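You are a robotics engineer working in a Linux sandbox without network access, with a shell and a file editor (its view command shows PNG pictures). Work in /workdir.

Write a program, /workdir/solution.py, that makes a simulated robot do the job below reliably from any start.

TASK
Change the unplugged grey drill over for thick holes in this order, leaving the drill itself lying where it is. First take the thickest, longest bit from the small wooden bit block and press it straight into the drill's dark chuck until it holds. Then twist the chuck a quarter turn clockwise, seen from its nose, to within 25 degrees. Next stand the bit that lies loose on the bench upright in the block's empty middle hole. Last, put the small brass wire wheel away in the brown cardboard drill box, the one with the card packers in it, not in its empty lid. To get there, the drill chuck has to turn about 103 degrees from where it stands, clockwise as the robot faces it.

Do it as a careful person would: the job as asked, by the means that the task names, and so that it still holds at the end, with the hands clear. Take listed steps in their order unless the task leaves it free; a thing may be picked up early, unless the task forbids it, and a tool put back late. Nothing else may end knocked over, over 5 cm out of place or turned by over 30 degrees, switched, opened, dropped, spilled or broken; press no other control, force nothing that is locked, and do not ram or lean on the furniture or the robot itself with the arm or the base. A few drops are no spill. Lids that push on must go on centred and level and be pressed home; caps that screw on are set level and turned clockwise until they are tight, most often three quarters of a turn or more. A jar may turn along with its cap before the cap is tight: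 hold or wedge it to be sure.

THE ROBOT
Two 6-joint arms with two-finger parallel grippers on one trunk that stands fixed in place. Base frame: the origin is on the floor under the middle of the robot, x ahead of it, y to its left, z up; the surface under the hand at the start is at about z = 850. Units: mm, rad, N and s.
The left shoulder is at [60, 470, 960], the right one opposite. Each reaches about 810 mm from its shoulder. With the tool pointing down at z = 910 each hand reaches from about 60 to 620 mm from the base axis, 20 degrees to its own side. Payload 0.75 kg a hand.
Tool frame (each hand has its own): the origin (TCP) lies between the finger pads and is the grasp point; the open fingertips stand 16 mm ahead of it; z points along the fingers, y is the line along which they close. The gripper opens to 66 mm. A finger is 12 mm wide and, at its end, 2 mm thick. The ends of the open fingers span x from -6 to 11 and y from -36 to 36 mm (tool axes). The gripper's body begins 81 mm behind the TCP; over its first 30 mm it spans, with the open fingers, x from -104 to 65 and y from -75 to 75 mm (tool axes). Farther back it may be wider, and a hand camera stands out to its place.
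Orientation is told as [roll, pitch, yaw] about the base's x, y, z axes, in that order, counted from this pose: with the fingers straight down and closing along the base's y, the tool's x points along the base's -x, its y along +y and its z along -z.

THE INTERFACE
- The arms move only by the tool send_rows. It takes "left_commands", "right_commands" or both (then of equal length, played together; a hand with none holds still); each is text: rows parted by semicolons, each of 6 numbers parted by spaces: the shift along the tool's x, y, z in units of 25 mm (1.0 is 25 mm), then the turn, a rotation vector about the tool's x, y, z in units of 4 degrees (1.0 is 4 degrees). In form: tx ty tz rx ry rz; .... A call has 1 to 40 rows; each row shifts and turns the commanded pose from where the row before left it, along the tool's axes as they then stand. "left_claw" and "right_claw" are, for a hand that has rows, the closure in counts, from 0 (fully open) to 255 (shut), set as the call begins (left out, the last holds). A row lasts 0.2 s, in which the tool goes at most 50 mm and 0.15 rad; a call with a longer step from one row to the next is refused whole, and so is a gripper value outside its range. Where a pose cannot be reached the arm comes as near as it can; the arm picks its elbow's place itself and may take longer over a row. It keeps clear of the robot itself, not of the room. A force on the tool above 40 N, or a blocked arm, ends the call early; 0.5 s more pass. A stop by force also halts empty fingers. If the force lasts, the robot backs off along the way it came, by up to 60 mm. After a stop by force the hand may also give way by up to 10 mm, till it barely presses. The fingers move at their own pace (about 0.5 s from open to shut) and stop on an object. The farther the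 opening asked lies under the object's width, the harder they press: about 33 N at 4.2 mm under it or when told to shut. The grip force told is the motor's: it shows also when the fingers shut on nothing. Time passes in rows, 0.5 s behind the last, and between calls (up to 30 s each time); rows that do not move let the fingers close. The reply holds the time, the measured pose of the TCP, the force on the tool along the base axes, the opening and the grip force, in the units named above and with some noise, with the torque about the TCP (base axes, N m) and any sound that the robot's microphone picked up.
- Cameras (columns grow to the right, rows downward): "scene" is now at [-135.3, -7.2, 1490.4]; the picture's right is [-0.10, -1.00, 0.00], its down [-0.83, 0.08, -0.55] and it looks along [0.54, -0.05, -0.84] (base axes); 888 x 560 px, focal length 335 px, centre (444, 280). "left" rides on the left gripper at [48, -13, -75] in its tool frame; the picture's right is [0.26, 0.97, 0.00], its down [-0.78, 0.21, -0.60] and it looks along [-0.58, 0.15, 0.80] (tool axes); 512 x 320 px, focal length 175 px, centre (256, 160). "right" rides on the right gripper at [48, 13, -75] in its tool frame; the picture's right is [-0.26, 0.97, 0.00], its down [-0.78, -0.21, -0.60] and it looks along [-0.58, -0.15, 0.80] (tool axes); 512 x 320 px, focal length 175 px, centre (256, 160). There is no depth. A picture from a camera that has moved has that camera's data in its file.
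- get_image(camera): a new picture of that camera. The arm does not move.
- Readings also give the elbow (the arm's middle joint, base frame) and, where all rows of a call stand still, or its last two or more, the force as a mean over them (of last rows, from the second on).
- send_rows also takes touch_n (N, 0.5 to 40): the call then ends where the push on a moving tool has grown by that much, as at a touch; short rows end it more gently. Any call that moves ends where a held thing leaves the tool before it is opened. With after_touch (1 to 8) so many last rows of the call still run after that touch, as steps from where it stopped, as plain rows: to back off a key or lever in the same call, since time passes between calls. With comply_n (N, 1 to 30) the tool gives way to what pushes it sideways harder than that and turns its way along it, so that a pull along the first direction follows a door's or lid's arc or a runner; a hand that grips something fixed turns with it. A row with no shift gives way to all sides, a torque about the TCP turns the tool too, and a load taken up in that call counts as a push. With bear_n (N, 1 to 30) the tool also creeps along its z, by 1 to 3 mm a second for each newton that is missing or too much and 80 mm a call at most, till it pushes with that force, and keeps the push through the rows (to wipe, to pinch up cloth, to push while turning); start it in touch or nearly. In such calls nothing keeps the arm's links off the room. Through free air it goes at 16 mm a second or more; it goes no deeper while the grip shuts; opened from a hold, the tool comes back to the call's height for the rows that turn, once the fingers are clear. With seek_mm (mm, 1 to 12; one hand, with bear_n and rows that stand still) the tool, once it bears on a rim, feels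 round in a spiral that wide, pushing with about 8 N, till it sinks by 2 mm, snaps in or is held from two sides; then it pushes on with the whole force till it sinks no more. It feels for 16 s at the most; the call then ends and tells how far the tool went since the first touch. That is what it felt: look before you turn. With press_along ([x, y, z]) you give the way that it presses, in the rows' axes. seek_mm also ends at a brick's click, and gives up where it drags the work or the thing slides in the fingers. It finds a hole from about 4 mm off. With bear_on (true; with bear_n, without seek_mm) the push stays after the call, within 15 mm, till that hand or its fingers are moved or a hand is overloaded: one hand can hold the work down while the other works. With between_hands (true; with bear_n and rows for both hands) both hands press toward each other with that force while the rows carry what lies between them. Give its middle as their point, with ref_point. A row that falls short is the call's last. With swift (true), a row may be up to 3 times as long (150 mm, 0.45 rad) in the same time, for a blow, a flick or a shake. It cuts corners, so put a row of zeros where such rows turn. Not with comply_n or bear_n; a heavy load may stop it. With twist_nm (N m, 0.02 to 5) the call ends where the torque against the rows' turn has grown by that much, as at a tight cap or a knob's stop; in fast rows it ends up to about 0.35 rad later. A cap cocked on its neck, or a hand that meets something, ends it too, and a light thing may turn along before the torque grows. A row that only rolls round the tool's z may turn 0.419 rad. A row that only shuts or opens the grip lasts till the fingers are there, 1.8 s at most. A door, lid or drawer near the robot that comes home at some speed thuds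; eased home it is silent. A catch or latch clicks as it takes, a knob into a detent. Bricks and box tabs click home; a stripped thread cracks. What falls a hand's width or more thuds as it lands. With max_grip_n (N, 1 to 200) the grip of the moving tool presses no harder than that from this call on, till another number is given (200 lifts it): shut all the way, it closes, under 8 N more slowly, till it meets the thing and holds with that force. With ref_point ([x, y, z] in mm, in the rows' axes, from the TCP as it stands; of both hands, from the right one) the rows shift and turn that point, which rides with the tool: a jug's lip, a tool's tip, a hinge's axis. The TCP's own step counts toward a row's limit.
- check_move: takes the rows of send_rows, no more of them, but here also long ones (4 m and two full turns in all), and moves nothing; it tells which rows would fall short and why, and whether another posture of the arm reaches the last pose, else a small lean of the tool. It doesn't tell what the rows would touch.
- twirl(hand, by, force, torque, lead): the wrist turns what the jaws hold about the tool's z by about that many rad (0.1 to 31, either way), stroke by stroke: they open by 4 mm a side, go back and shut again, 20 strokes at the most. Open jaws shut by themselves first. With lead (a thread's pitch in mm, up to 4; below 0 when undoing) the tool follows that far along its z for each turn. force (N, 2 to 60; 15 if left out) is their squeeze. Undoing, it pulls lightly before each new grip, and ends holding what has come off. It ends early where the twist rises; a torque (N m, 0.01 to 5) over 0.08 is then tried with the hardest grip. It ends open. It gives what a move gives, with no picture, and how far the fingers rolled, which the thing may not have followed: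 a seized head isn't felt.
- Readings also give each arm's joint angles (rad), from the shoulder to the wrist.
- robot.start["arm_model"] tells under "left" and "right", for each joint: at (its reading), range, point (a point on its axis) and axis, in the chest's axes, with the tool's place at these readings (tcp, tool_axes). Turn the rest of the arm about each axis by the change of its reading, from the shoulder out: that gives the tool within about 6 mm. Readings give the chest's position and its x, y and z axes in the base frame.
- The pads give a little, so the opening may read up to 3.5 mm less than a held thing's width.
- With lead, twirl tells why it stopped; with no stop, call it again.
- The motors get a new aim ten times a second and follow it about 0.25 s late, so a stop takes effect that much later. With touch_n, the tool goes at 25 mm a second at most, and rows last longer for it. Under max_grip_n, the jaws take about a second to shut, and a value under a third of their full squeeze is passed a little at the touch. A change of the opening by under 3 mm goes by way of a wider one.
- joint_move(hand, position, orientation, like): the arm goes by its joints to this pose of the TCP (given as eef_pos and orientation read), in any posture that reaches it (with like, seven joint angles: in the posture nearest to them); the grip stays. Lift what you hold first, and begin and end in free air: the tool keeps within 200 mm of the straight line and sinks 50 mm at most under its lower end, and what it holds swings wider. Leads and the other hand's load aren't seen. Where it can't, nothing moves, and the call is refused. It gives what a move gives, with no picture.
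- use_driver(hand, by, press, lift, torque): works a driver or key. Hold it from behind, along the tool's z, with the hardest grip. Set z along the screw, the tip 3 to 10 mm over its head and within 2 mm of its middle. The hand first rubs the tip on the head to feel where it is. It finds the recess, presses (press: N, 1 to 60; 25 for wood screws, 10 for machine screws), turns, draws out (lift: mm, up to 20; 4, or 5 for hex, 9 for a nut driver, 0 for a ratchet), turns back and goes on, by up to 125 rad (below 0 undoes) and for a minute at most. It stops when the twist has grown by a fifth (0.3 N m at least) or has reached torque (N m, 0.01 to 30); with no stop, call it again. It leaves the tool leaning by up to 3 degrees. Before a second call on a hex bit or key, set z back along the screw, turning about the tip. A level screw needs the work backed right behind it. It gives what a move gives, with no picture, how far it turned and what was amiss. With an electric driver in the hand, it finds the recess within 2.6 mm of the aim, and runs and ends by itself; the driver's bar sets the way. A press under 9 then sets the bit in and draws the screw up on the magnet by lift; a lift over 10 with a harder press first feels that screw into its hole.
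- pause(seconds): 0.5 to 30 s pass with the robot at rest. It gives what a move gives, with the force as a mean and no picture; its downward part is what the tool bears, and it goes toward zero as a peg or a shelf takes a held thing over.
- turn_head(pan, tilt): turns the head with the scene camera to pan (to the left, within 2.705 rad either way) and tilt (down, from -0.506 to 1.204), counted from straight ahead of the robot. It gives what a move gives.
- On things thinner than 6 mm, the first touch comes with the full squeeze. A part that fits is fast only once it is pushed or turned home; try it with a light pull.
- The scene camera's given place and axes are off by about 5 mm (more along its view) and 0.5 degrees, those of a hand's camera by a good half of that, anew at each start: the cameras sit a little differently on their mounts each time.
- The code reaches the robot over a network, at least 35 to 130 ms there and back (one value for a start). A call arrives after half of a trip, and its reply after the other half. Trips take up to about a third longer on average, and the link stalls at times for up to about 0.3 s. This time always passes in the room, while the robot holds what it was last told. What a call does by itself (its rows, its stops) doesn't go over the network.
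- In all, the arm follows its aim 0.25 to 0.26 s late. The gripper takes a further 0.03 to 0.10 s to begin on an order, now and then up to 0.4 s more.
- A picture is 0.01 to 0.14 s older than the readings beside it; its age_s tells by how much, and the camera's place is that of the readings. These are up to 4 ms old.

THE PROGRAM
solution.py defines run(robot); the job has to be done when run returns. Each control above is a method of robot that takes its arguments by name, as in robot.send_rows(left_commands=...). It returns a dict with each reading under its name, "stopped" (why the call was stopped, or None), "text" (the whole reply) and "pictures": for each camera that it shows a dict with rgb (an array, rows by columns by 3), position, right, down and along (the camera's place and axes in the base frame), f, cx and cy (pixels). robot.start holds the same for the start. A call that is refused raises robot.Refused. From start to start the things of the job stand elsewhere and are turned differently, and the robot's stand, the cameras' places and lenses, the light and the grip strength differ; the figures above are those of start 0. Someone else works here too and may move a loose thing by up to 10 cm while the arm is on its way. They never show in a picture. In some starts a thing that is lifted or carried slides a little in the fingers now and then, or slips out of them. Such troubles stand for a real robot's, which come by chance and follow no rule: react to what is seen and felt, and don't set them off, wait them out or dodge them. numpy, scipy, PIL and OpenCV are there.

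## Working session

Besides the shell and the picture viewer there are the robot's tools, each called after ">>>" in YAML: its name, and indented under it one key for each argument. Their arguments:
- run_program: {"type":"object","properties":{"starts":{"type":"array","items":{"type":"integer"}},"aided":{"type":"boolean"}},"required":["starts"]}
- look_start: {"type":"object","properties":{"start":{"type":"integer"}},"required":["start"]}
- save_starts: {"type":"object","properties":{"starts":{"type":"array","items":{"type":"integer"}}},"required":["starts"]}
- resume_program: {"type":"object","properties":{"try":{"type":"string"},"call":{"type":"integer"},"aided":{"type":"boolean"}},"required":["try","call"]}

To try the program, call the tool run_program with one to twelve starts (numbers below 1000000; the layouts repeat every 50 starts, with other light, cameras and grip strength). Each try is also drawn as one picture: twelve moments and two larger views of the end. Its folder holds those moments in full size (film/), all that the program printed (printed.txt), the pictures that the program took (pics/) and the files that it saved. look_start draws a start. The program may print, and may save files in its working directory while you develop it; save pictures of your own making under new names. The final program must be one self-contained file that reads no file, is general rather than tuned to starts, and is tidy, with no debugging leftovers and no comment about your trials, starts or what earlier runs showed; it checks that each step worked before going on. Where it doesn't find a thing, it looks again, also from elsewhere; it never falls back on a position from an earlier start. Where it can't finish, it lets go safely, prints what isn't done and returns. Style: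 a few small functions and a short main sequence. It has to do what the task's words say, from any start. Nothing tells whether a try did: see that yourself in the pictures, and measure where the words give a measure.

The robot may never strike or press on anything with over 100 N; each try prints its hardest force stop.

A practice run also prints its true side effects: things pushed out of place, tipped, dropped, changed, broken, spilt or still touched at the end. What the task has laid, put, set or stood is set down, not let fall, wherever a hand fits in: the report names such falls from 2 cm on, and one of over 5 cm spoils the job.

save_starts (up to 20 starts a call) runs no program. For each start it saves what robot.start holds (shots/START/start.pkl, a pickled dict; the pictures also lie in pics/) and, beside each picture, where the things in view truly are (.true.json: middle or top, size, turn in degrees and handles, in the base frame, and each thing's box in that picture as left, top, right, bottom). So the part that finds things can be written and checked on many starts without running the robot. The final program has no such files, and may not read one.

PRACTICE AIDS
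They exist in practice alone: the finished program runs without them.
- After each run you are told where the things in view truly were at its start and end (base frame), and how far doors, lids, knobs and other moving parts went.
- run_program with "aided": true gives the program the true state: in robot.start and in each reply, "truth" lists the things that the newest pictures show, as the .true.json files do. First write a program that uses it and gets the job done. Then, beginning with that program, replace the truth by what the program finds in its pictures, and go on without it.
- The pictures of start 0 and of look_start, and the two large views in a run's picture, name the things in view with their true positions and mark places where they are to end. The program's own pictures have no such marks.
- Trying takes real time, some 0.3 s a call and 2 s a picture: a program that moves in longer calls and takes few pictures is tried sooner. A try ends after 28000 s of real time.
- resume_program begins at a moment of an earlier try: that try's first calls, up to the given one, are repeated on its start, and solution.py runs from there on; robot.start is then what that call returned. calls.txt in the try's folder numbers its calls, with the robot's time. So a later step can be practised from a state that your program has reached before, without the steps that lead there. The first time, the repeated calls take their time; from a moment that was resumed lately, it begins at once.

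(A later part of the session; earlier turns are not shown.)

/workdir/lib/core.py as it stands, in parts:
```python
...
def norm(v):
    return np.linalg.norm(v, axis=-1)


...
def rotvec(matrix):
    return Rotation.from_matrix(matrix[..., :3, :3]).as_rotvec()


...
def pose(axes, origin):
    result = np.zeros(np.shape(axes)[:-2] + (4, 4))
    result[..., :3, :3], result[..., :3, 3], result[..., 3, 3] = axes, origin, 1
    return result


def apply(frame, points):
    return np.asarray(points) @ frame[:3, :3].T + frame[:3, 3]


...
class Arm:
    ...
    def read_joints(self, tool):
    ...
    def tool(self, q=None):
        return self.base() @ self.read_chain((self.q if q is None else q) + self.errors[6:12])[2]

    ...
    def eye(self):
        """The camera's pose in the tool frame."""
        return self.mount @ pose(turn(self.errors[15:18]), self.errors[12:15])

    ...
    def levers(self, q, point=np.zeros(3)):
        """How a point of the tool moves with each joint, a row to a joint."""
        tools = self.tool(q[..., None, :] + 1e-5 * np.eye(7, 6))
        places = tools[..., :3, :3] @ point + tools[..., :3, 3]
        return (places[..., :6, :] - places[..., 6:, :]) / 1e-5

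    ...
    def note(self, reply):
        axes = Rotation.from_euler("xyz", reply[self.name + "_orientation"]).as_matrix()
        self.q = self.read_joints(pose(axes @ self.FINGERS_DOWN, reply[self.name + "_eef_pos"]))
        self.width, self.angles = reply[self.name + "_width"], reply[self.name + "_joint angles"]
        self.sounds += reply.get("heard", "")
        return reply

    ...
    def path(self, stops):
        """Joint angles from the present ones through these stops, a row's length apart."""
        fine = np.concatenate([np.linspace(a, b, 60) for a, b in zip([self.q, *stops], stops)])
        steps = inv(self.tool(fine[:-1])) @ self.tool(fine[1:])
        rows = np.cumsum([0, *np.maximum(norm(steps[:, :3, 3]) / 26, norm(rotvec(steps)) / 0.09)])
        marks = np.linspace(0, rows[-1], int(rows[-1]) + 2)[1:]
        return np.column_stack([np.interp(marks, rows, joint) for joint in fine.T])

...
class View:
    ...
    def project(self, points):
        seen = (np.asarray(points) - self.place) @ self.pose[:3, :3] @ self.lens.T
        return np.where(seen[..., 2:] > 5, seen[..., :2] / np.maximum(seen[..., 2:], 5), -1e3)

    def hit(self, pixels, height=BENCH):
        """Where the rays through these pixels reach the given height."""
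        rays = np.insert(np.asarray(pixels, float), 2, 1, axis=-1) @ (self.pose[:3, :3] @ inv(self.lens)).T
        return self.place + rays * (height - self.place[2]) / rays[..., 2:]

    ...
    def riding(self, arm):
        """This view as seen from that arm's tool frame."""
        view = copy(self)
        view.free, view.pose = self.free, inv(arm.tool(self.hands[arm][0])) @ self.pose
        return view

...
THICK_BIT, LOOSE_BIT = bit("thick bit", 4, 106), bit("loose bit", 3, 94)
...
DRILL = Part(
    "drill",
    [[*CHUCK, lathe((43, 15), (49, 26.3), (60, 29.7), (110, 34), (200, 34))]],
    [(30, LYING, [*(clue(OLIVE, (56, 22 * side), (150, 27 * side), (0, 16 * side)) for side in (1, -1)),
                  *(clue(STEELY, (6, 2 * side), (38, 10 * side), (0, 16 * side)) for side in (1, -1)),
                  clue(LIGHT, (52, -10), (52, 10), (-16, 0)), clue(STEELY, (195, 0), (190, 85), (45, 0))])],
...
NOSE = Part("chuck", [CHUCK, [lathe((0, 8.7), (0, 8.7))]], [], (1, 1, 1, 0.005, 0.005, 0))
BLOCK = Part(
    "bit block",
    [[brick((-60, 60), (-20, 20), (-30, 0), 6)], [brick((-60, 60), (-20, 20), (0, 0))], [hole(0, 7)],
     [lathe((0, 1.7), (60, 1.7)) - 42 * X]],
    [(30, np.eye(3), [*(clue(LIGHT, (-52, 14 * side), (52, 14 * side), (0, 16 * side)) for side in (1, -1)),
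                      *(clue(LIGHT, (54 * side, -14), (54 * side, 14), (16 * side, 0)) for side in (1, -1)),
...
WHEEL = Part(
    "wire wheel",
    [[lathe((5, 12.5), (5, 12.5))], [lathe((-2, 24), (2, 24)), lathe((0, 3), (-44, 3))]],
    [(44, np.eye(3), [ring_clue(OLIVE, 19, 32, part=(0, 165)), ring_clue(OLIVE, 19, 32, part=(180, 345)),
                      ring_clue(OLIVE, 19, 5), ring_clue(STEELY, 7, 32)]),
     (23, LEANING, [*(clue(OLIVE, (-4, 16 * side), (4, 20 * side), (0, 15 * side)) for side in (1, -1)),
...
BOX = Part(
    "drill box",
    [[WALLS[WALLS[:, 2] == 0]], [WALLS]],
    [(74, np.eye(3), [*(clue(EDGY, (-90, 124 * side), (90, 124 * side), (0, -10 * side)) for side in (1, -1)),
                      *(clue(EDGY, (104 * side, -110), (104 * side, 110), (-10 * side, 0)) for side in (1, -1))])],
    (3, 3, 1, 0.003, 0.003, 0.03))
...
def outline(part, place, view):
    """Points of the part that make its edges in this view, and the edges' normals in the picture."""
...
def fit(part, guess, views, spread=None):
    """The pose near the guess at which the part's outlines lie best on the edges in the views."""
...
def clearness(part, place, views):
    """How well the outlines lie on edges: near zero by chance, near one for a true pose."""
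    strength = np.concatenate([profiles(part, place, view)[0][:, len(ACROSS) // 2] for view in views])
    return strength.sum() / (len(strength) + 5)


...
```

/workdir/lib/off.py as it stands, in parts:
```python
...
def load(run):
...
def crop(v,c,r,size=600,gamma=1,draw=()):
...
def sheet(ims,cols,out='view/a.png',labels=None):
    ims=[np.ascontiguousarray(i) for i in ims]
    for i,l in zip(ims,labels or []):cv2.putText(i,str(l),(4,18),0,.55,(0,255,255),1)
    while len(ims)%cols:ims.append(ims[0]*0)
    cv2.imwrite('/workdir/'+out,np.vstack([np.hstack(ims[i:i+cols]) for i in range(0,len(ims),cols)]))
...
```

```bash
cd /workdir; cat > tools/seefit.py <<'E'
"""seefit.py RUN R fit[:view][@x,y,z] ... : crops with outlines of logged fits"""
import sys;sys.path.insert(0,'/workdir/lib')
from off import *
R,D=load(sys.argv[1]);F=D['extra']['fits'];rad=float(sys.argv[2]);ims=[];L=[]
P={p.name:p for p in(THICK_BIT,LOOSE_BIT,DRILL,NOSE,BLOCK,WHEEL,BOX)}
for a in sys.argv[3:]:
    raw=a.endswith('r');a=a.rstrip('r')
    a,_,c=a.partition('@');k,_,w=a.partition(':');f=F[int(k)];c=np.array(c.split(','),float) if c else np.zeros(3)
    for j in ([int(w)] if w else range(len(f['ids']))):
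        v=copy(R.views[f['ids'][j]]);v.free=R.views[f['ids'][j]].free;v.pose=f['poses'][j];p=P[f['part']]
        ims.append(crop(v,apply(f['result'],c),rad,450,.6,[] if raw else [(apply(f['result'],outline(p,f['result'],v)[0]),(0,255,0))]));L.append(f'{k} v{f["ids"][j]} c{clearness(p,f["result"],[v]):.2f}')
sheet(ims,min(3,len(ims)),labels=L)
E
python3 tools/seefit.py 020_start0 40 43 43r 53 62 42 41:1
```

```text
(no output)
```

View /workdir/view/a.png

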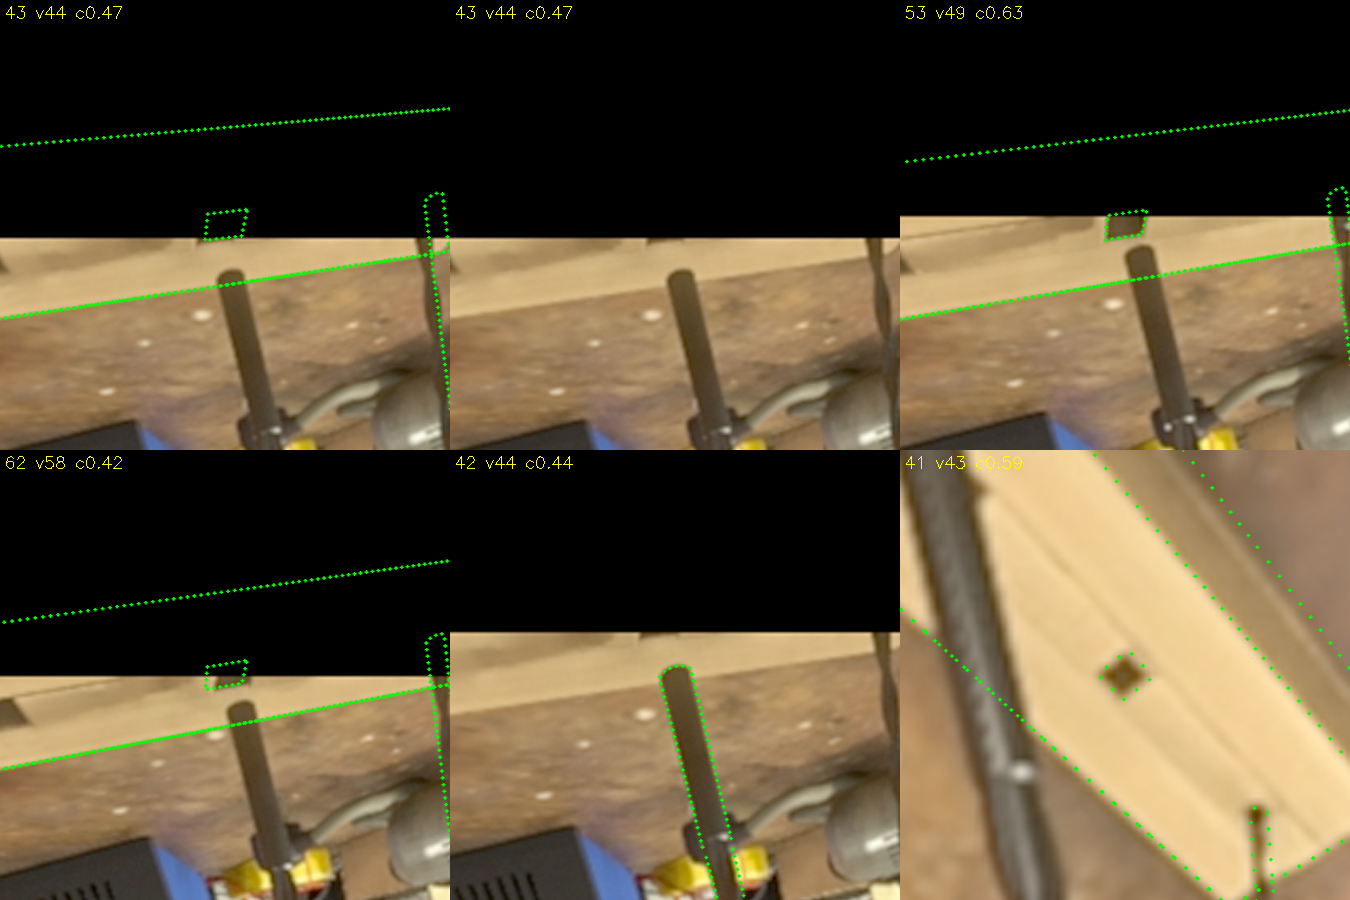

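```bash
cd /workdir; python3 tools/seefit.py 020_start0 60 40:1@0,0,-45 40:2@0,0,-45 40:3@0,0,-45 57:1@0,0,-45 57:2@0,0,-45 57:3@0,0,-45; cat > /tmp/a.py <<'E'
import sys;sys.path.insert(0,'/workdir/lib')
from off import *
R,D=load('020_start0');F=D['extra']['fits']
for k in (23,28,40,42,54,57,59,71):
    f=F[k];print(k,f['result'][:3,3],np.degrees(np.arctan2(f['result'][0,2],f['result'][2,2])).round(1),f['truth']['medium drill bit' if k>30 else 'thick drill bit'])
for n in (60,194,348,470):
    st=[s for s in D['states'] if s[0]>=n][0];e=st[3];print(n,e[:6]*R.SCENE_SPREAD*[1,1,1,57,57,57],(e[24:]*R.ARM_SPREAD)[[0,1,2,12,13,14]],(e[6:24]*R.ARM_SPREAD)[[0,1,2,12,13,14]])
E
python3 /tmp/a.py
```

```text
23 [46.32 -0.37 40.17] 51.0 {'name': 'thick drill bit', 'centre': [260.0, -2.0, 937.0], 'size': [8.0, 8.0, 106.0], 'yaw': 89.0, 'tilt': 90, 'foot_top_z': [932.0, 943.0]}
28 [46.53  0.23 39.97] 50.8 {'name': 'thick drill bit', 'centre': [293.0, -41.0, 870.0], 'size': [8.0, 8.0, 106.0], 'yaw': 72.0, 'tilt': 95, 'foot_top_z': [860.0, 880.0]}
40 [55.42 -0.7  34.87] 70.6 {'name': 'medium drill bit', 'centre': [303.0, 2.0, 1017.0], 'size': [6.0, 6.0, 94.0], 'yaw': -90.0, 'tilt': 90, 'foot_top_z': [1013.0, 1021.0]}
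42 [55.12 -0.51 34.88] 70.7 {'name': 'medium drill bit', 'centre': [473.0, -374.0, 935.0], 'size': [6.0, 6.0, 94.0], 'yaw': 126.0, 'tilt': 1, 'foot_top_z': [888.0, 982.0]}
54 [55.79 -0.54 35.  ] 70.6 {'name': 'medium drill bit', 'centre': [473.0, -374.0, 934.0], 'size': [6.0, 6.0, 94.0], 'yaw': 127.0, 'tilt': 1, 'foot_top_z': [887.0, 981.0]}
57 [55.69 -0.65 31.13] 73.9 {'name': 'medium drill bit', 'centre': [303.0, -3.0, 1018.0], 'size': [6.0, 6.0, 94.0], 'yaw': -88.0, 'tilt': 92, 'foot_top_z': [1012.0, 1024.0]}
59 [55.66 -0.17 31.12] 73.9 {'name': 'medium drill bit', 'centre': [473.0, -373.0, 934.0], 'size': [6.0, 6.0, 94.0], 'yaw': 127.0, 'tilt': 1, 'foot_top_z': [887.0, 981.0]}
71 [56.28 -0.45 31.3 ] 73.9 {'name': 'medium drill bit', 'centre': [472.0, -374.0, 932.0], 'size': [6.0, 6.0, 94.0], 'yaw': 127.0, 'tilt': 1, 'foot_top_z': [885.0, 979.0]}
60 [-0.29  1.8   1.1   0.48  0.04 -0.44] [-1.71  0.7  -0.98 -1.9   0.9   2.6 ] [ 2.17 -0.88 -0.03  0.54  0.61 -4.47]
194 [-0.09  1.78  0.68  0.47  0.01 -0.46] [-1.35  0.7  -0.85 -2.08  1.09  2.46] [ 1.96 -0.76  0.02  0.51  0.5  -4.45]
348 [-0.29  1.73  0.67  0.47  0.02 -0.45] [-1.44  0.53 -0.59 -2.05  0.96  2.63] [ 2.04 -0.71  0.    0.49  0.52 -4.43]
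470 [-0.25  1.77  0.69  0.48  0.02 -0.45] [-1.48  0.55 -0.65 -2.03  0.99  2.62] [ 2.09 -0.71  0.03  0.48  0.51 -4.43]
```

View /workdir/view/a.png

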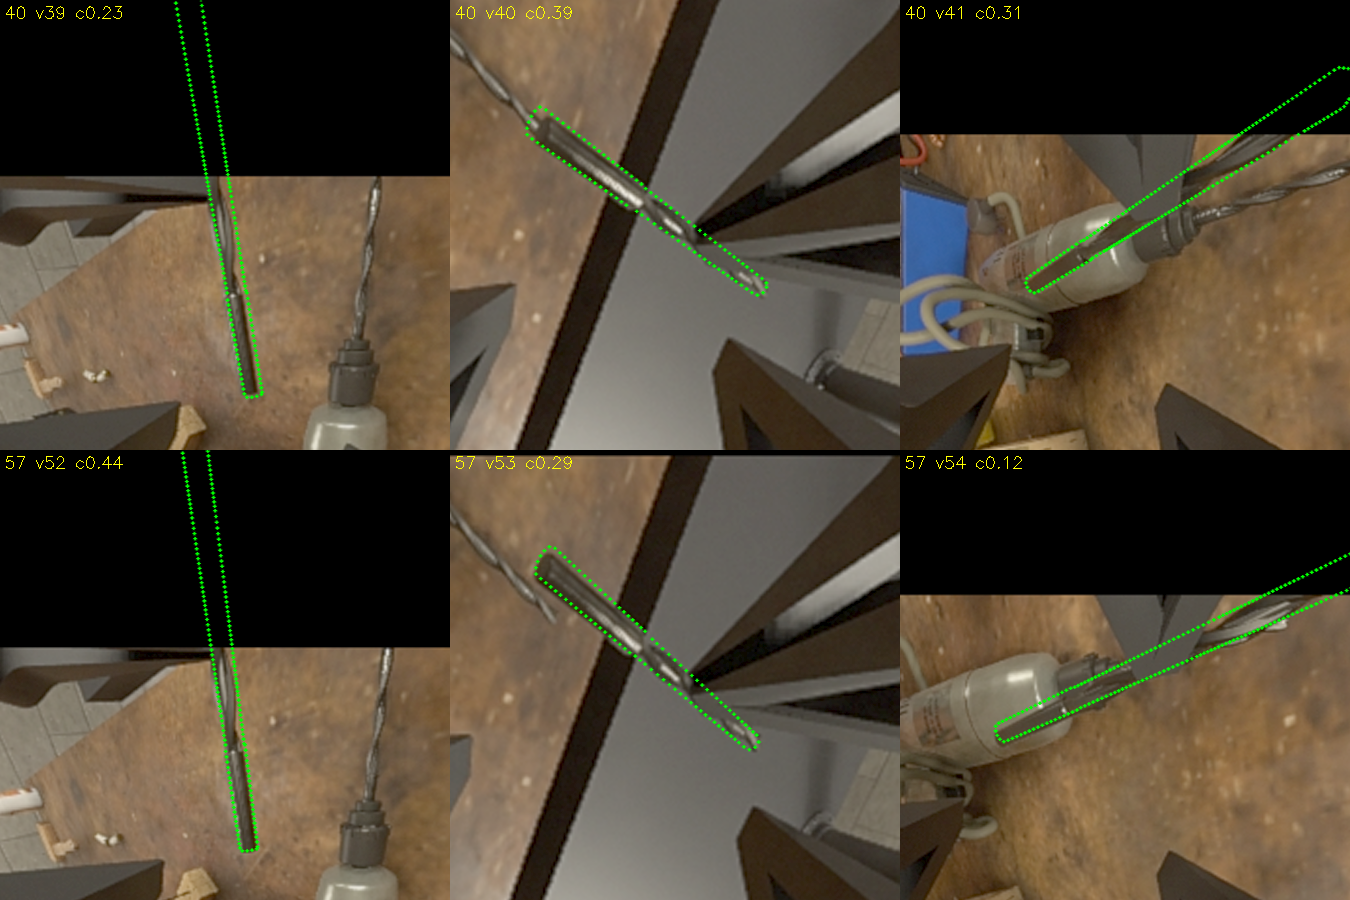

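```bash
cd /workdir; cat > tools/resid.py <<'E'
import sys;sys.path.insert(0,'/workdir/lib')
from off import *
R,D=load(sys.argv[1]);i=0;out=[]
for c,(n,k,r) in enumerate(D['log']):
    if 'left_eef_pos' in r and n!='get_image': R.left.note(r);R.right.note(r)
    if n=='get_image':
        v=R.views[i];i+=1
        if v.arm is None: continue
        mv=norm((v.arm.tool(v.q)-v.arm.tool())[:3,3]);s='%d%s mv%.1f'%(i-1,v.arm.name[0],mv)
        if v.matches:
            P=R.reference.hit(v.matches[1]);p0=v.pose.copy()
            g=np.median(v.hit(v.matches[0])-P,axis=0)[:2];px=np.median(v.project(P)-v.matches[0],axis=0)
            s+=' n%d %.1f,%.1fpx'%(len(P),*px)
        out.append(s)
for j in range(0,len(out),5):print(' | '.join(x.ljust(28) for x in out[j:j+5]))
E
python3 tools/resid.py 020_start0; cat > /tmp/a.py <<'E'
import sys;sys.path.insert(0,'/workdir/lib')
from off import *
R,D=load('020_start0');F=D['extra']['fits']
for k in (40,57):
    f=F[k];V=[R.views[i] for i in f['ids']]
    for v in V:print(k,v.hands[R.right][0].round(3).tolist(),R.right.tool(v.hands[R.right][0])[:3,3])
    p=R.right.tool(V[1].hands[R.right][0])@f['result'];print('axis',np.degrees(p[:3,2]))
    W=[v.riding(R.right) for v in V]
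    for sel in ([0,1],[0,2],[0,3],[1,2,3],[0,1,2,3]):
        w=[W[j] for j in sel];h=fit(LOOSE_BIT,F[40]['result'],w,(2,1,2,.03,.03,0));print(sel,h[:3,3],np.degrees(np.arctan2(h[0,2],h[2,2])).round(1),np.array([clearness(LOOSE_BIT,h,[x]) for x in W]))
E
python3 /tmp/a.py
```

```text
1l mv0.4 n131 -0.0,0.1px     | 2l mv0.8 n84 0.2,0.1px       | 3l mv1.7 n107 0.0,0.0px      | 4l mv1.7 n108 0.2,-0.1px     | 5l mv1.3 n122 -0.0,-0.0px   
6l mv0.2 n145 -0.1,-0.1px    | 7l mv0.6 n110 0.1,0.1px      | 8r mv0.1 n146 -0.0,-0.1px    | 9r mv0.1 n76 -0.0,-0.1px     | 10r mv0.9 n100 -0.1,0.0px   
11r mv0.7 n101 -0.1,-0.1px   | 12r mv0.9 n95 -0.1,0.3px     | 13r mv0.2 n130 0.1,-0.1px    | 14r mv0.3 n124 0.1,0.0px     | 15r mv0.3 n93 -0.1,0.0px    
16r mv0.3 n93 -0.1,0.1px     | 17r mv0.6 n97 0.2,0.1px      | 18r mv0.4 n34 0.2,-0.0px     | 19r mv0.2 n107 0.2,-0.3px    | 20l mv0.5 n108 0.1,-0.0px   
21l mv0.9 n39 -0.1,-0.1px    | 22l mv1.2 n62 0.0,0.1px      | 23l mv0.6 n88 -0.1,-0.3px    | 24l mv1.9 n41 0.1,-0.1px     | 25l mv0.5                   
26r mv0.6 n23 0.1,-0.3px     | 27r mv0.4 n109 0.0,-0.3px    | 28r mv1.0 n109 -0.2,0.0px    | 29r mv0.7 n127 0.0,0.2px     | 30r mv0.6 n129 -0.1,-0.2px  
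31r mv0.9 n131 -0.1,0.1px    | 32r mv0.8 n139 -0.1,0.1px    | 33r mv0.6 n107 0.1,-0.2px    | 34r mv1.0 n93 -0.0,-0.2px    | 35r mv0.9 n85 0.1,0.1px     
36r mv1.5 n56 -0.1,0.2px     | 37r mv1.1 n94 -0.2,0.2px     | 38r mv0.4 n133 0.7,0.1px     | 39l mv0.9 n149 0.1,-0.0px    | 40l mv1.4 n92 -0.0,-0.1px   
41l mv1.1 n129 -0.2,0.2px    | 42r mv1.1 n95 -0.6,-0.2px    | 43r mv0.4 n69 0.3,-0.2px     | 44r mv0.4 n20 0.2,0.6px      | 45r mv0.8                   
46r mv1.2 n21 0.5,0.1px      | 47r mv1.2                    | 48r mv0.8                    | 49r mv1.3                    | 50r mv1.3 n25 0.7,-0.5px    
51r mv0.4 n127 -0.2,0.2px    | 52l mv0.5 n88 -0.1,0.0px     | 53l mv1.5 n81 0.1,-0.0px     | 54l mv1.2 n114 -0.0,0.0px    | 55r mv0.8 n97 0.2,-0.0px    
56r mv0.9 n61 0.1,-0.3px     | 57r mv0.5                    | 58r mv0.9                    | 59r mv1.0                    | 60r mv1.0                   
61r mv0.7                    | 62r mv1.2                    | 63r mv1.0                    | 64r mv0.5 n84 0.0,0.1px      | 65r mv1.1 n138 0.0,0.1px    
66l mv0.3 n79 -0.1,0.1px     | 67l mv0.8 n115 0.1,-0.0px    | 68l mv0.9 n70 0.3,-0.0px     | 69l mv0.6 n128 0.0,0.1px     | 70l mv1.5 n115 -0.1,0.2px   
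71l mv1.7 n140 0.1,-0.1px    | 72l mv1.4 n91 -0.1,-0.1px    | 73l mv1.4 n32 -0.1,-0.1px    | 74l mv1.9 n49 0.2,0.1px     
40 [1.105, 0.292, 1.549, -0.054, 0.576, -1.832] [ 290.5    -7.38 1027.43]
40 [1.105, 0.292, 1.549, -0.054, 0.576, -1.832] [ 290.5    -7.38 1027.43]
40 [1.105, 0.292, 1.549, -0.054, 0.576, -1.832] [ 290.5    -7.38 1027.43]
40 [1.105, 0.292, 1.549, -0.054, 0.576, -1.832] [ 290.5    -7.38 1027.43]
axis [57.29 -0.7  -0.13]
[0, 1] [55.22 -0.49 33.74] 70.3 [ 0.65  0.75  0.13 -0.1 ]
[0, 2] [55.39 -0.63 35.58] 69.8 [0.66 0.15 0.41 0.22]
[0, 3] [55.32 -0.61 35.38] 70.6 [0.66 0.02 0.4  0.36]
[1, 2, 3] [54.64 -2.84 33.63] 70.4 [-0.09  0.73  0.35  0.27]
[0, 1, 2, 3] [55.44 -0.63 35.06] 70.6 [0.6  0.24 0.4  0.3 ]
57 [1.099, 0.279, 1.566, -0.032, 0.577, -1.864] [ 289.47  -12.22 1026.71]
57 [1.099, 0.279, 1.566, -0.032, 0.577, -1.864] [ 289.47  -12.22 1026.71]
57 [1.099, 0.279, 1.566, -0.032, 0.577, -1.864] [ 289.47  -12.22 1026.71]
57 [1.099, 0.279, 1.566, -0.032, 0.577, -1.864] [ 289.47  -12.22 1026.71]
axis [57.21 -2.11  2.39]
[0, 1] [56.   -0.51 31.37] 72.3 [ 0.65  0.73  0.08 -0.07]
[0, 2] [55.31 -0.72 32.23] 72.4 [ 0.67  0.35  0.43 -0.01]
[0, 3] [56.45 -0.8  33.53] 72.8 [ 0.67 -0.06  0.11  0.38]
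[1, 2, 3] [55.92 -2.66 31.47] 72.2 [-0.14  0.71  0.39  0.24]
[0, 1, 2, 3] [55.56 -0.57 32.08] 72.8 [0.61 0.36 0.37 0.12]
```

```bash
cd /workdir; cat > /tmp/a.py <<'E'
import sys;sys.path.insert(0,'/workdir/lib')
from off import *
R,D=load('020_start0');i=0
for c,(n,k,r) in enumerate(D['log']):
    if n=='get_image': v=R.views[i];i+=1
    if 185<c<195 or 339<c<349 or 73<c<80:
        print(c,n,k.get('camera',''),r.get('time'),*( [r[h+'_eef_pos'] for h in('left','right')]+[r['right_orientation']] if 'left_eef_pos' in r else [(v.told@inv(v.arm.mount))[:3,3],list(r),r['text'][-100:]]))
print(D['start']['pictures']['left'].keys())
E
python3 /tmp/a.py
```

```text
74 get_image left None [375.88 -72.07 885.22] ['stopped', 'text', 'taken', 'truth'] taken
75 get_image right None [295.52 -51.4  870.9 ] ['stopped', 'text', 'taken', 'truth'] taken
76 joint_move  191.7 [375.7, -72.1, 885.3] [302.0, -52.0, 871.6] [-0.453, 0.726, 2.421]
77 joint_move  192.5 [375.6, -72.2, 885.4] [302.2, -51.6, 871.4] [-0.449, 0.726, 2.429]
78 joint_move  193.3 [375.5, -72.3, 885.4] [302.2, -51.8, 871.4] [-0.457, 0.726, 2.421]
79 joint_move  194.1 [375.3, -72.4, 885.5] [302.1, -52.0, 871.6] [-0.454, 0.728, 2.425]
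186 send_rows  354.5 [245.6, 452.5, 1075.0] [294.2, -17.3, 1022.9] [-0.693, 0.225, 2.89]
187 get_image right None [ 294.01  -17.4  1023.18] ['stopped', 'text', 'taken', 'truth'] taken
188 send_rows  360.2 [366.2, 22.7, 1039.5] [294.1, -15.8, 1023.6] [-0.7, 0.225, 2.888]
189 get_image left None [ 366.15   23.18 1040.19] ['stopped', 'text', 'taken', 'truth'] taken
190 send_rows  369.1 [327.7, 40.6, 1041.9] [293.8, -15.3, 1023.2] [-0.7, 0.225, 2.89]
191 get_image left None [ 328.14   41.76 1041.32] ['stopped', 'text', 'taken', 'truth'] taken
192 send_rows  377.0 [318.0, 47.5, 1031.4] [293.8, -15.1, 1022.8] [-0.7, 0.225, 2.89]
193 get_image left None [ 318.26   48.28 1032.16] ['stopped', 'text', 'taken', 'truth'] taken
194 send_rows  383.4 [250.0, 448.8, 1073.4] [293.7, -14.9, 1022.5] [-0.7, 0.225, 2.89]
340 send_rows  522.1 [246.3, 449.0, 1124.3] [293.0, -21.8, 1022.6] [-0.689, 0.223, 2.902]
341 get_image right None [ 292.73  -22.13 1022.51] ['stopped', 'text', 'taken', 'truth'] taken
342 send_rows  527.7 [368.3, 18.5, 1038.7] [293.2, -20.8, 1023.6] [-0.693, 0.226, 2.903]
343 get_image left None [ 368.28   18.9  1039.03] ['stopped', 'text', 'taken', 'truth'] taken
344 send_rows  536.7 [326.4, 38.5, 1042.5] [293.5, -20.0, 1023.8] [-0.693, 0.226, 2.903]
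345 get_image left None [ 327.04   39.74 1041.87] ['stopped', 'text', 'taken', 'truth'] taken
346 send_rows  543.2 [324.9, 41.5, 1039.2] [293.6, -19.7, 1023.5] [-0.693, 0.226, 2.903]
347 get_image left None [ 325.57   42.36 1039.64] ['stopped', 'text', 'taken', 'truth'] taken
348 send_rows  548.8 [249.8, 449.1, 1073.9] [293.6, -19.8, 1023.0] [-0.691, 0.225, 2.904]
dict_keys(['position', 'right', 'down', 'along', 'f', 'cx', 'cy', 'age_s', 'rgb'])
```

```bash
cd /workdir; ls runs; grep -l "snap" runs/*/out.txt runs/*/printed.txt
```

```text
004_start1
005_start1
005_start2
006_start1
007_start1
008_start1
009_start2
010_start2
011_start2
012_start0
012_start16
012_start18
012_start26
012_start35
012_start4
012_start45
012_start6
013_start0
013_start2
014_start0
014_start2
015_start2
016_start2
016_start3
016_start9
017_start2
017_start3
018_start0
018_start14
018_start9
019_start0
019_start14
019_start9
020_start0
020_start2
runs/019_start9/out.txt
runs/020_start0/out.txt
runs/020_start2/out.txt
```

```bash
cd /workdir; grep -B14 -A4 "snap" runs/019_start9/out.txt | sed -e 's/  */ /g' | cut -c1-200; cat > /tmp/a.py <<'E'
import sys;sys.path.insert(0,'/workdir/lib')
from off import *
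for run,a,b in(('020_start0',78,98),('020_start2',126,144)):
    R,D=load(run);S={s[0]:s for s in D['states']}
    for c in range(a,b):
        n,k,r=D['log'][c]
        if n=='get_image':continue
        R.left.note(r);R.right.note(r);o=[]
        for j,arm in enumerate((R.left,R.right)):
            aim=S[c+1][1][j][1];F=np.array(r[arm.name+'_force']);M=np.array(r[arm.name+'_ft_torque'])
            tools=arm.tool(arm.q+1e-5*np.eye(7,6));W=rotvec(tools[:6]@inv(tools[6]))/1e-5
            tau=arm.levers(arm.q)@F/1000+W@M
            o+=[arm.tool()[:3,3].round(1),np.int32((aim-arm.q)*1000)[:5],tau[:3].round(1)]
        print(c+1,'R' if 'right_commands' in k else 'L' if 'left_commands' in k else 'j',*o)
E
python3 /tmp/a.py | sed -e 's/  */ /g'
```

```text
 settle 9 3 [ 4.1 -2. 0.4] t 123.7
 [ 0. -1. 5.5] [0. 0. 1.] -0.1 [-8.5, -11.2, 1.6] [-11.4 -5.6 -12.9 -6.4 0.6 7. ]
 settle 12 3 [ 5.6 -2.5 0.3] t 126.2
 [0. 0. 7.5] [0. 1. 1.] -0.1 [-11.4, -14.4, 3.3] [-15. -4.3 -14.3 -7.3 -2. 4.7]
 settle 15 3 [ 6.6 -3.8 0.5] t 128.8
 [0. 0. 9.5] [0. 2. 1.] -0.1 [-10.0, -10.0, 0.4] [-18.3 -9.9 -10.9 -8.8 -3.3 13.8]
 settle 18 3 [ 8.2 -4.6 0.3] t 131.3
 [ 0. -0. 10.5] [0. 3. 1.] -0.1 [-12.1, -12.2, 0.9] [-21.7 -7. -13.5 -6.9 -2.6 12. ]
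 settle 21 3 [ 9.7 -5.6 0.3] t 133.8
 [ 0. -1. 12.5] [0. 3. 1.] -0.1 [-14.2, -11.1, 4.1] [-24.4 -5.1 -14.1 -7.4 -0.4 7.4]
 settle 24 3 [10.2 -7.4 0.3] t 136.4
 [ 0. -1. 14.5] [0. 5. 1.] -0.1 [-12.7, -8.2, -0.9] [-26.2 -14.2 -9.8 -4.6 2.6 16.7]
 settle 27 3 [12.4 -8.1 0.3] t 138.9
 [ 0. 0. 15.5] [0. 6. 1.] -0.2 [-14.4, -7.6, 2.1] [-31.3 -8.9 -13.8 -3.7 1. 13.3]
 [call 107 heard: snap]
 settle 30 3 [14.9 -8.9 0.7] t 141.4
 [ 0. -1. 14.5] [1. 5. 1.] -1.1 [-18.4, -12.9, 1.5] [-37.1 -7.6 -15.9 -4.8 -0.7 5.2]
 settle 33 3 [17.2 -9.4 0.6] t 144.0
 [ 0. -1. 14.5] [2. 6. 1.] -1.5 [-20.8, -14.9, 3.1] [-42.3 -3.3 -19.4 -4.4 -2. -2.5]
79 j [380.7 -69.1 883.4] [ -1 -45 -4 -2 -10] [-0.7 -0.1 -0.3] [295.5 -37.3 870.6] [ 0 -39 1 -3 4] [ 2.3 0.7 -3.9]
80 j [380.5 -69.2 883.5] [ 0 -45 -4 -2 -10] [ 0.4 0.7 -0.1] [295.4 -37.5 870.8] [ -7 -19 -10 -8 -3] [0.1 3.5 1.7]
81 R [380.4 -69.2 883.5] [ 0 -45 -3 -1 -12] [ 0.2 0.2 -0.2] [296.5 -37.9 871.2] [-15 -33 3 -12 -3] [-1. 1.6 4. ]
82 R [380.4 -69.3 883.4] [ 0 -46 -3 -1 -12] [-0.2 0.7 0.1] [300.2 -40. 870.6] [-15 -41 -2 -9 -5] [ 3.1 0.2 -4. ]
83 R [380.3 -69.4 883.4] [ -1 -23 -2 -2 0] [ 0.1 -0.2 -0.2] [303.9 -41.5 871.1] [ -7 -40 -3 -6 -2] [ 2.4 2.1 -1.7]
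84 L [383.9 -66.9 882.5] [ -7 -23 -5 -4 1] [ 2. -1.8 -3.5] [304.3 -41. 871.4] [-17 -9 -13 -7 -12] [ 2.3 2.3 -1.8]
85 R [386.6 -63.9 881.9] [-15 -25 -7 -11 -2] [ 3. -0.8 -1.9] [307.9 -41.2 871.5] [ -8 -8 -13 -5 -3] [-0.1 -0.3 2.8]
86 L [385. -65.1 882.7] [-11 -25 -5 -11 -4] [1.7 2.4 2.2] [308.5 -39.9 871.8] [-16 1 -14 -9 -5] [-0.4 -0.1 2. ]
87 R [385.1 -64.9 882. ] [-14 -10 -15 -5 -2] [ 2. -1.5 -2.9] [312.7 -41.2 870.4] [ -7 -2 -15 -2 0] [-1. -0.7 3.8]
88 L [386. -64. 881.] [-16 -10 -17 -5 0] [3.3 0.5 3. ] [313.4 -41.7 869.5] [ -8 0 -17 2 -9] [-0.7 -0.9 2.7]
89 R [387.7 -62.4 881. ] [-17 -30 -12 -10 -10] [ 3.3 -1.1 1.7] [314.7 -41.3 868.7] [ -4 -2 -13 0 -6] [-1.6 -1.1 3.8]
90 L [387.8 -62.6 880.9] [-16 -30 -13 -11 -8] [ 3.7 -2.2 -2.8] [314.9 -41.1 868.9] [ -4 2 -19 -2 -9] [-1. -1.9 2.5]
91 R [388.9 -62.2 880.5] [-17 -29 -13 -11 -8] [ 3.4 -1.9 -2.4] [315.9 -40.6 869.2] [ -2 0 -16 -2 -9] [-1.8 -1.6 4.7]
92 L [389. -62. 880.5] [-17 -27 -16 -12 -4] [ 3.3 -0.5 -0.5] [316.1 -40.2 869.3] [ 10 5 -19 0 -17] [-1.3 -2.2 3.4]
93 R [389.7 -61.1 879.9] [-12 -36 -16 -10 -13] [3.6 0.1 0.3] [316.6 -38.5 868.9] [ 11 4 -20 7 -8] [-2.9 -2.6 2.2]
94 L [390.1 -60.1 879.4] [-14 -36 -17 -10 -15] [3.2 1.6 2.4] [316.9 -37.1 868.8] [ 9 6 -24 18 -10] [-2.7 -2.4 2.2]
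95 R [391.1 -59.7 879.4] [-15 -33 -20 -12 -10] [3.8 2.8 3.7] [317.8 -36.4 869.1] [ 11 4 -19 15 -10] [-3.8 -1.6 3.8]
96 L [391.2 -59.8 879.4] [-15 -34 -18 -12 -12] [3.5 1.5 2.7] [318. -36.2 869.2] [ -5 4 -21 10 -1] [-4.5 -2.3 2.9]
97 R [391.5 -59.6 879.5] [-21 -33 -18 -16 -3] [2.9 4. 3.5] [318.2 -35.7 869.6] [ -3 3 -13 -1 -3] [-1.2 -1.9 4.1]
98 L [391.6 -59.7 879.5] [-21 -34 -17 -16 -4] [4.2 1.5 2. ] [318.4 -35.5 869.6] [ -2 2 -12 -2 -4] [-1.5 -2. 3.6]
127 j [388.5 -14.8 885. ] [ -2 -47 -13 1 0] [ 0.5 0.4 -1.7] [297.4 -13.4 885.1] [ -5 -2 -14 1 -4] [-0.8 -0.7 3.3]
128 j [388.5 -14.7 885. ] [ -3 -47 -13 1 0] [ 0.9 0.1 -1.5] [298.8 -13.1 883.6] [ -7 -6 -12 3 -1] [-0.1 -2.1 0.3]
129 R [388.5 -14.7 885. ] [ -3 -47 -13 1 0] [ 0.5 0.1 -1.4] [300.2 -13.6 883.3] [-13 0 -13 0 0] [-0.2 -0.2 2.7]
130 R [388.5 -14.7 885.1] [ -3 -47 -13 1 0] [-0.1 0.8 -1.1] [304.3 -14.4 883. ] [-14 -2 -15 2 -4] [-0.5 -0.2 3. ]
131 R [388.5 -14.7 885.1] [ -4 -21 -4 -3 1] [ 0.2 0.6 -1.3] [307.1 -14.7 883.1] [ -7 -3 -10 -5 0] [ 0.2 -0.2 3.1]
132 L [388.4 -14.9 884.5] [ -3 -17 -15 -2 15] [ 1.1 -0.4 -1.2] [307.9 -15.2 883.1] [-12 0 -11 -15 -8] [-0.1 -0.6 2.7]
133 R [388.1 -14.8 884.7] [ -4 -16 -9 -1 5] [ 0.2 -0.4 0.4] [310.3 -14.2 883.4] [ -5 0 -11 -9 7] [ 0.8 -1.1 1.4]
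134 L [388.3 -14.6 884.6] [ -4 -17 -8 -3 4] [0.1 0.5 3.5] [310. -13.8 883.3] [ -5 -10 -9 -2 -5] [-0.1 -1.5 2. ]
135 R [388.3 -14.6 884.6] [ -2 -5 -11 -2 2] [-0. 0.4 3.2] [310. -13.8 883.4] [ -4 -10 -8 -4 -5] [ 0.7 -0.8 0. ]
136 L [388.3 -14.6 884.6] [ -2 -5 -11 -2 2] [ 0.2 -1.6 0.3] [310.1 -13.7 883.3] [ 0 -21 -7 -2 0] [ 1.4 -0.7 0.1]
137 R [388.3 -14.7 884.5] [ 0 -5 -11 -1 1] [ 0.9 -1.5 0.3] [310. -14. 883.3] [ 1 -20 -8 -4 1] [-1. 1.9 1.5]
138 L [388.3 -14.7 884.5] [ 0 -5 -11 -1 1] [-0.7 -1. 2. ] [310.1 -14. 883.3] [ 14 -31 -3 -2 -8] [-0.4 1.3 1.1]
139 R [388.3 -14.8 884.5] [ 6 -13 -12 3 -1] [-0.1 -1.7 1.5] [310.1 -14.1 883.4] [ 14 -31 -3 -2 -8] [-1.5 1.8 -0.5]
140 L [388.2 -14.7 884.6] [ 5 -13 -12 6 -3] [-1.7 1.1 3.5] [310.1 -14.1 883.5] [ 14 -17 -5 1 -6] [-1.4 1.9 -0.5]
141 R [388.2 -14.7 884.5] [ 7 -12 -12 -1 -3] [-1.5 -0.4 2.4] [309.9 -14.1 883.2] [ 14 -17 -8 9 -3] [-2. 0.9 -0.3]
142 L [388.2 -14.7 884.5] [ 7 -12 -12 -1 -3] [-2.3 1.1 4.7] [309.9 -14.1 883.2] [ 0 -25 -4 0 0] [-1.5 0.5 -0.4]
143 R [388.3 -14.7 884.5] [ -1 -12 -9 0 0] [-2. 1. 4.5] [310.1 -14.1 883.3] [ 1 -24 -4 -2 2] [0.2 1. 0.2]
144 L [388.3 -14.8 884.5] [ 0 -12 -9 0 0] [ 0.3 -1.1 0.1] [310.1 -14.2 883.3] [ 1 -24 -4 -2 2] [ 0.3 1. -0.4]
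```

```bash
cd /workdir; cat > /tmp/a.py <<'E'
import sys;sys.path.insert(0,'/workdir/lib')
from off import *
R,D=load('020_start0');i=0;a=R.right;prev=None
def P(k):
    return a.read_joints(pose(Rotation.from_euler('xyz',k['orientation']).as_matrix()@a.FINGERS_DOWN,k['position']))
for c,(n,k,r) in enumerate(D['log']):
    q0=a.q;p0=a.tool()[:3,3]
    if n=='get_image':
        v=R.views[i];i+=1
        if v.arm is a:a.q=v.q
    else: a.note(r)
    if 201<c<226: print(c,n[:5],r.get('time'),'dp',(a.tool()[:3,3]-p0).round(1),'aim-q0',np.int32((P(k)-q0)*1000) if n=='joint_move' else '','dq',((a.q-q0)*1000).round(0).astype(int))
F=D['extra']['fits']
# gauge with fresh readings of the other arm
i=0
for c,(n,k,r) in enumerate(D['log']):
    if n=='get_image':
        v=R.views[i];i+=1
        if v.arm is R.left: v.hands[a]=(a.q,a.width)
    else: a.note(r)
for k in (23,40,57):
    f=F[k];W=[R.views[i].riding(a) for i in f['ids']];P_=THICK_BIT if k<30 else LOOSE_BIT
    for sel in ([0,1],[0,2],[0,3],[1,2,3],[0,1,2,3]):
        w=[W[j] for j in sel];h=fit(P_,f['result'],w,(2,1,2,.03,.03,0));print(k,sel,h[:3,3],np.degrees(np.arctan2(h[0,2],h[2,2])).round(1),np.array([clearness(P_,h,[x]) for x in W]))
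E
python3 /tmp/a.py | sed -e 's/  */ /g'
```

```text
202 get_i None dp [-0.2 0.2 0.3] aim-q0 dq [ 0 -1 2 4 0 -1]
203 joint 401.6 dp [-3.5 -1.1 -4.2] aim-q0 [ -7 -11 14 -1 1 -13] dq [-4 1 11 -8 -1 -8]
204 joint 402.4 dp [ 0.7 -0.3 0.4] aim-q0 [ -1 -23 -1 11 4 -6] dq [ 0 1 0 6 1 -5]
205 joint 403.2 dp [-0.1 -0. -0. ] aim-q0 [ -2 -31 1 2 6 0] dq [0 0 0 0 0 2]
206 joint 404.0 dp [-0.6 0.1 0.4] aim-q0 [ -2 -31 -2 3 5 0] dq [-1 -1 2 0 3 1]
207 joint 404.9 dp [ 0.5 -0.1 0.9] aim-q0 [ -2 0 -10 7 -1 -4] dq [ 0 -1 -1 3 0 -7]
208 joint 405.7 dp [-1.1 -0.2 -2.3] aim-q0 [-3 0 3 0 -1 0] dq [-1 2 5 1 -2 -6]
209 joint 406.5 dp [-0. 0.3 -0.3] aim-q0 [ 2 -32 -10 7 6 -1] dq [ 1 0 1 2 -1 0]
210 joint 407.3 dp [0. 0.6 1.2] aim-q0 [ -2 -33 -10 7 7 0] dq [ 0 0 -2 0 6 -1]
211 joint 408.1 dp [ 0.4 -0.9 0.2] aim-q0 [ -4 -24 -9 6 -1 -1] dq [-2 -1 0 2 -2 -1]
212 joint 408.9 dp [ 0.5 -0.4 0.5] aim-q0 [ -2 -15 -9 5 0 0] dq [-1 0 -1 1 0 0]
213 joint 409.7 dp [-0.9 0.6 -0.5] aim-q0 [ 2 -1 3 0 3 0] dq [ 1 -1 1 -4 -1 -2]
214 joint 410.5 dp [ 0.6 -0.6 -0.9] aim-q0 [ 0 -2 -10 7 0 0] dq [-1 3 0 4 -2 -2]
215 joint 411.4 dp [0.2 0. 0.3] aim-q0 [ 2 -32 -6 5 8 5] dq [ 0 1 -1 0 3 2]
216 joint 412.2 dp [-0.7 0.3 -0.2] aim-q0 [ 0 -32 1 2 8 1] dq [ 1 -2 4 2 -1 -6]
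217 joint 413.0 dp [-0.2 0.3 0.3] aim-q0 [ 0 -28 -10 5 4 8] dq [ 0 0 -2 -3 3 7]
218 joint 413.8 dp [ 0.9 -0.3 0.4] aim-q0 [ -3 -28 -10 7 0 -1] dq [ 0 0 0 5 -2 -7]
219 joint 414.6 dp [ 0.2 -0.2 -4. ] aim-q0 [ 2 13 -4 4 -4 -4] dq [ 0 12 -1 1 1 -4]
220 joint 415.4 dp [0.1 0. 0. ] aim-q0 [ 2 3 -2 3 -2 -1] dq [ 0 -1 1 2 -1 0]
221 joint 416.2 dp [ 0. -0. -0.] aim-q0 [ 2 3 -1 2 -2 -1] dq [ 0 1 -1 -2 2 1]
222 joint 417.1 dp [-0.8 0.1 4.4] aim-q0 [ -2 -49 -1 -3 8 21] dq [ 0 -13 0 -7 2 20]
223 joint 417.9 dp [-0.3 -0.3 1.7] aim-q0 [ -3 -35 -10 5 8 0] dq [-2 -2 0 0 6 1]
224 get_i None dp [-0.3 0. 0.8] aim-q0 dq [ 0 -3 2 2 0 1]
225 joint 419.3 dp [ 1.9 -0.2 -3.4] aim-q0 [ 7 5 -14 9 -15 -2] dq [ 4 7 -3 1 -14 -3]
23 [0, 1] [46.2 -0.46 38.78] 50.7 [0.55 0.51 0.3 0.55]
23 [0, 2] [45.37 -0.5 38.66] 51.1 [0.55 0.35 0.45 0.39]
23 [0, 3] [46.1 -0.38 38.75] 50.7 [0.56 0.5 0.33 0.54]
23 [1, 2, 3] [46.57 0.14 39.28] 50.3 [0.48 0.49 0.42 0.52]
23 [0, 1, 2, 3] [46.12 -0.3 38.88] 50.5 [0.55 0.5 0.36 0.54]
40 [0, 1] [55.08 -0.42 33.19] 70.1 [0.66 0.75 0.49 0.28]
40 [0, 2] [55.11 -0.46 32.96] 70.4 [0.66 0.74 0.49 0.28]
40 [0, 3] [55.14 -0.36 32.98] 70.6 [0.66 0.72 0.46 0.33]
40 [1, 2, 3] [54.92 -0.04 33.14] 70.3 [0.61 0.74 0.48 0.34]
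40 [0, 1, 2, 3] [55.04 -0.41 33.06] 70.5 [0.66 0.73 0.48 0.33]
57 [0, 1] [55.56 -0.6 31.14] 72.7 [0.69 0.73 0.33 0.35]
57 [0, 2] [55.81 -0.58 30.79] 72.4 [0.7 0.39 0.48 0.17]
57 [0, 3] [55.31 -0.58 31.08] 72.7 [0.69 0.72 0.32 0.34]
57 [1, 2, 3] [55.43 0.09 31.21] 72.6 [0.57 0.73 0.4 0.35]
57 [0, 1, 2, 3] [55.52 -0.45 31.07] 72.7 [0.67 0.71 0.37 0.34]
```

```bash
cd /workdir; python3 tools/seefit.py 020_start0 45 76:0@0,0,-10 76:1@0,0,-10 76:2@0,0,-10 78:0@0,0,-10 80:0@0,0,-10 80:1@0,0,-10
```

```text
(no output)
```

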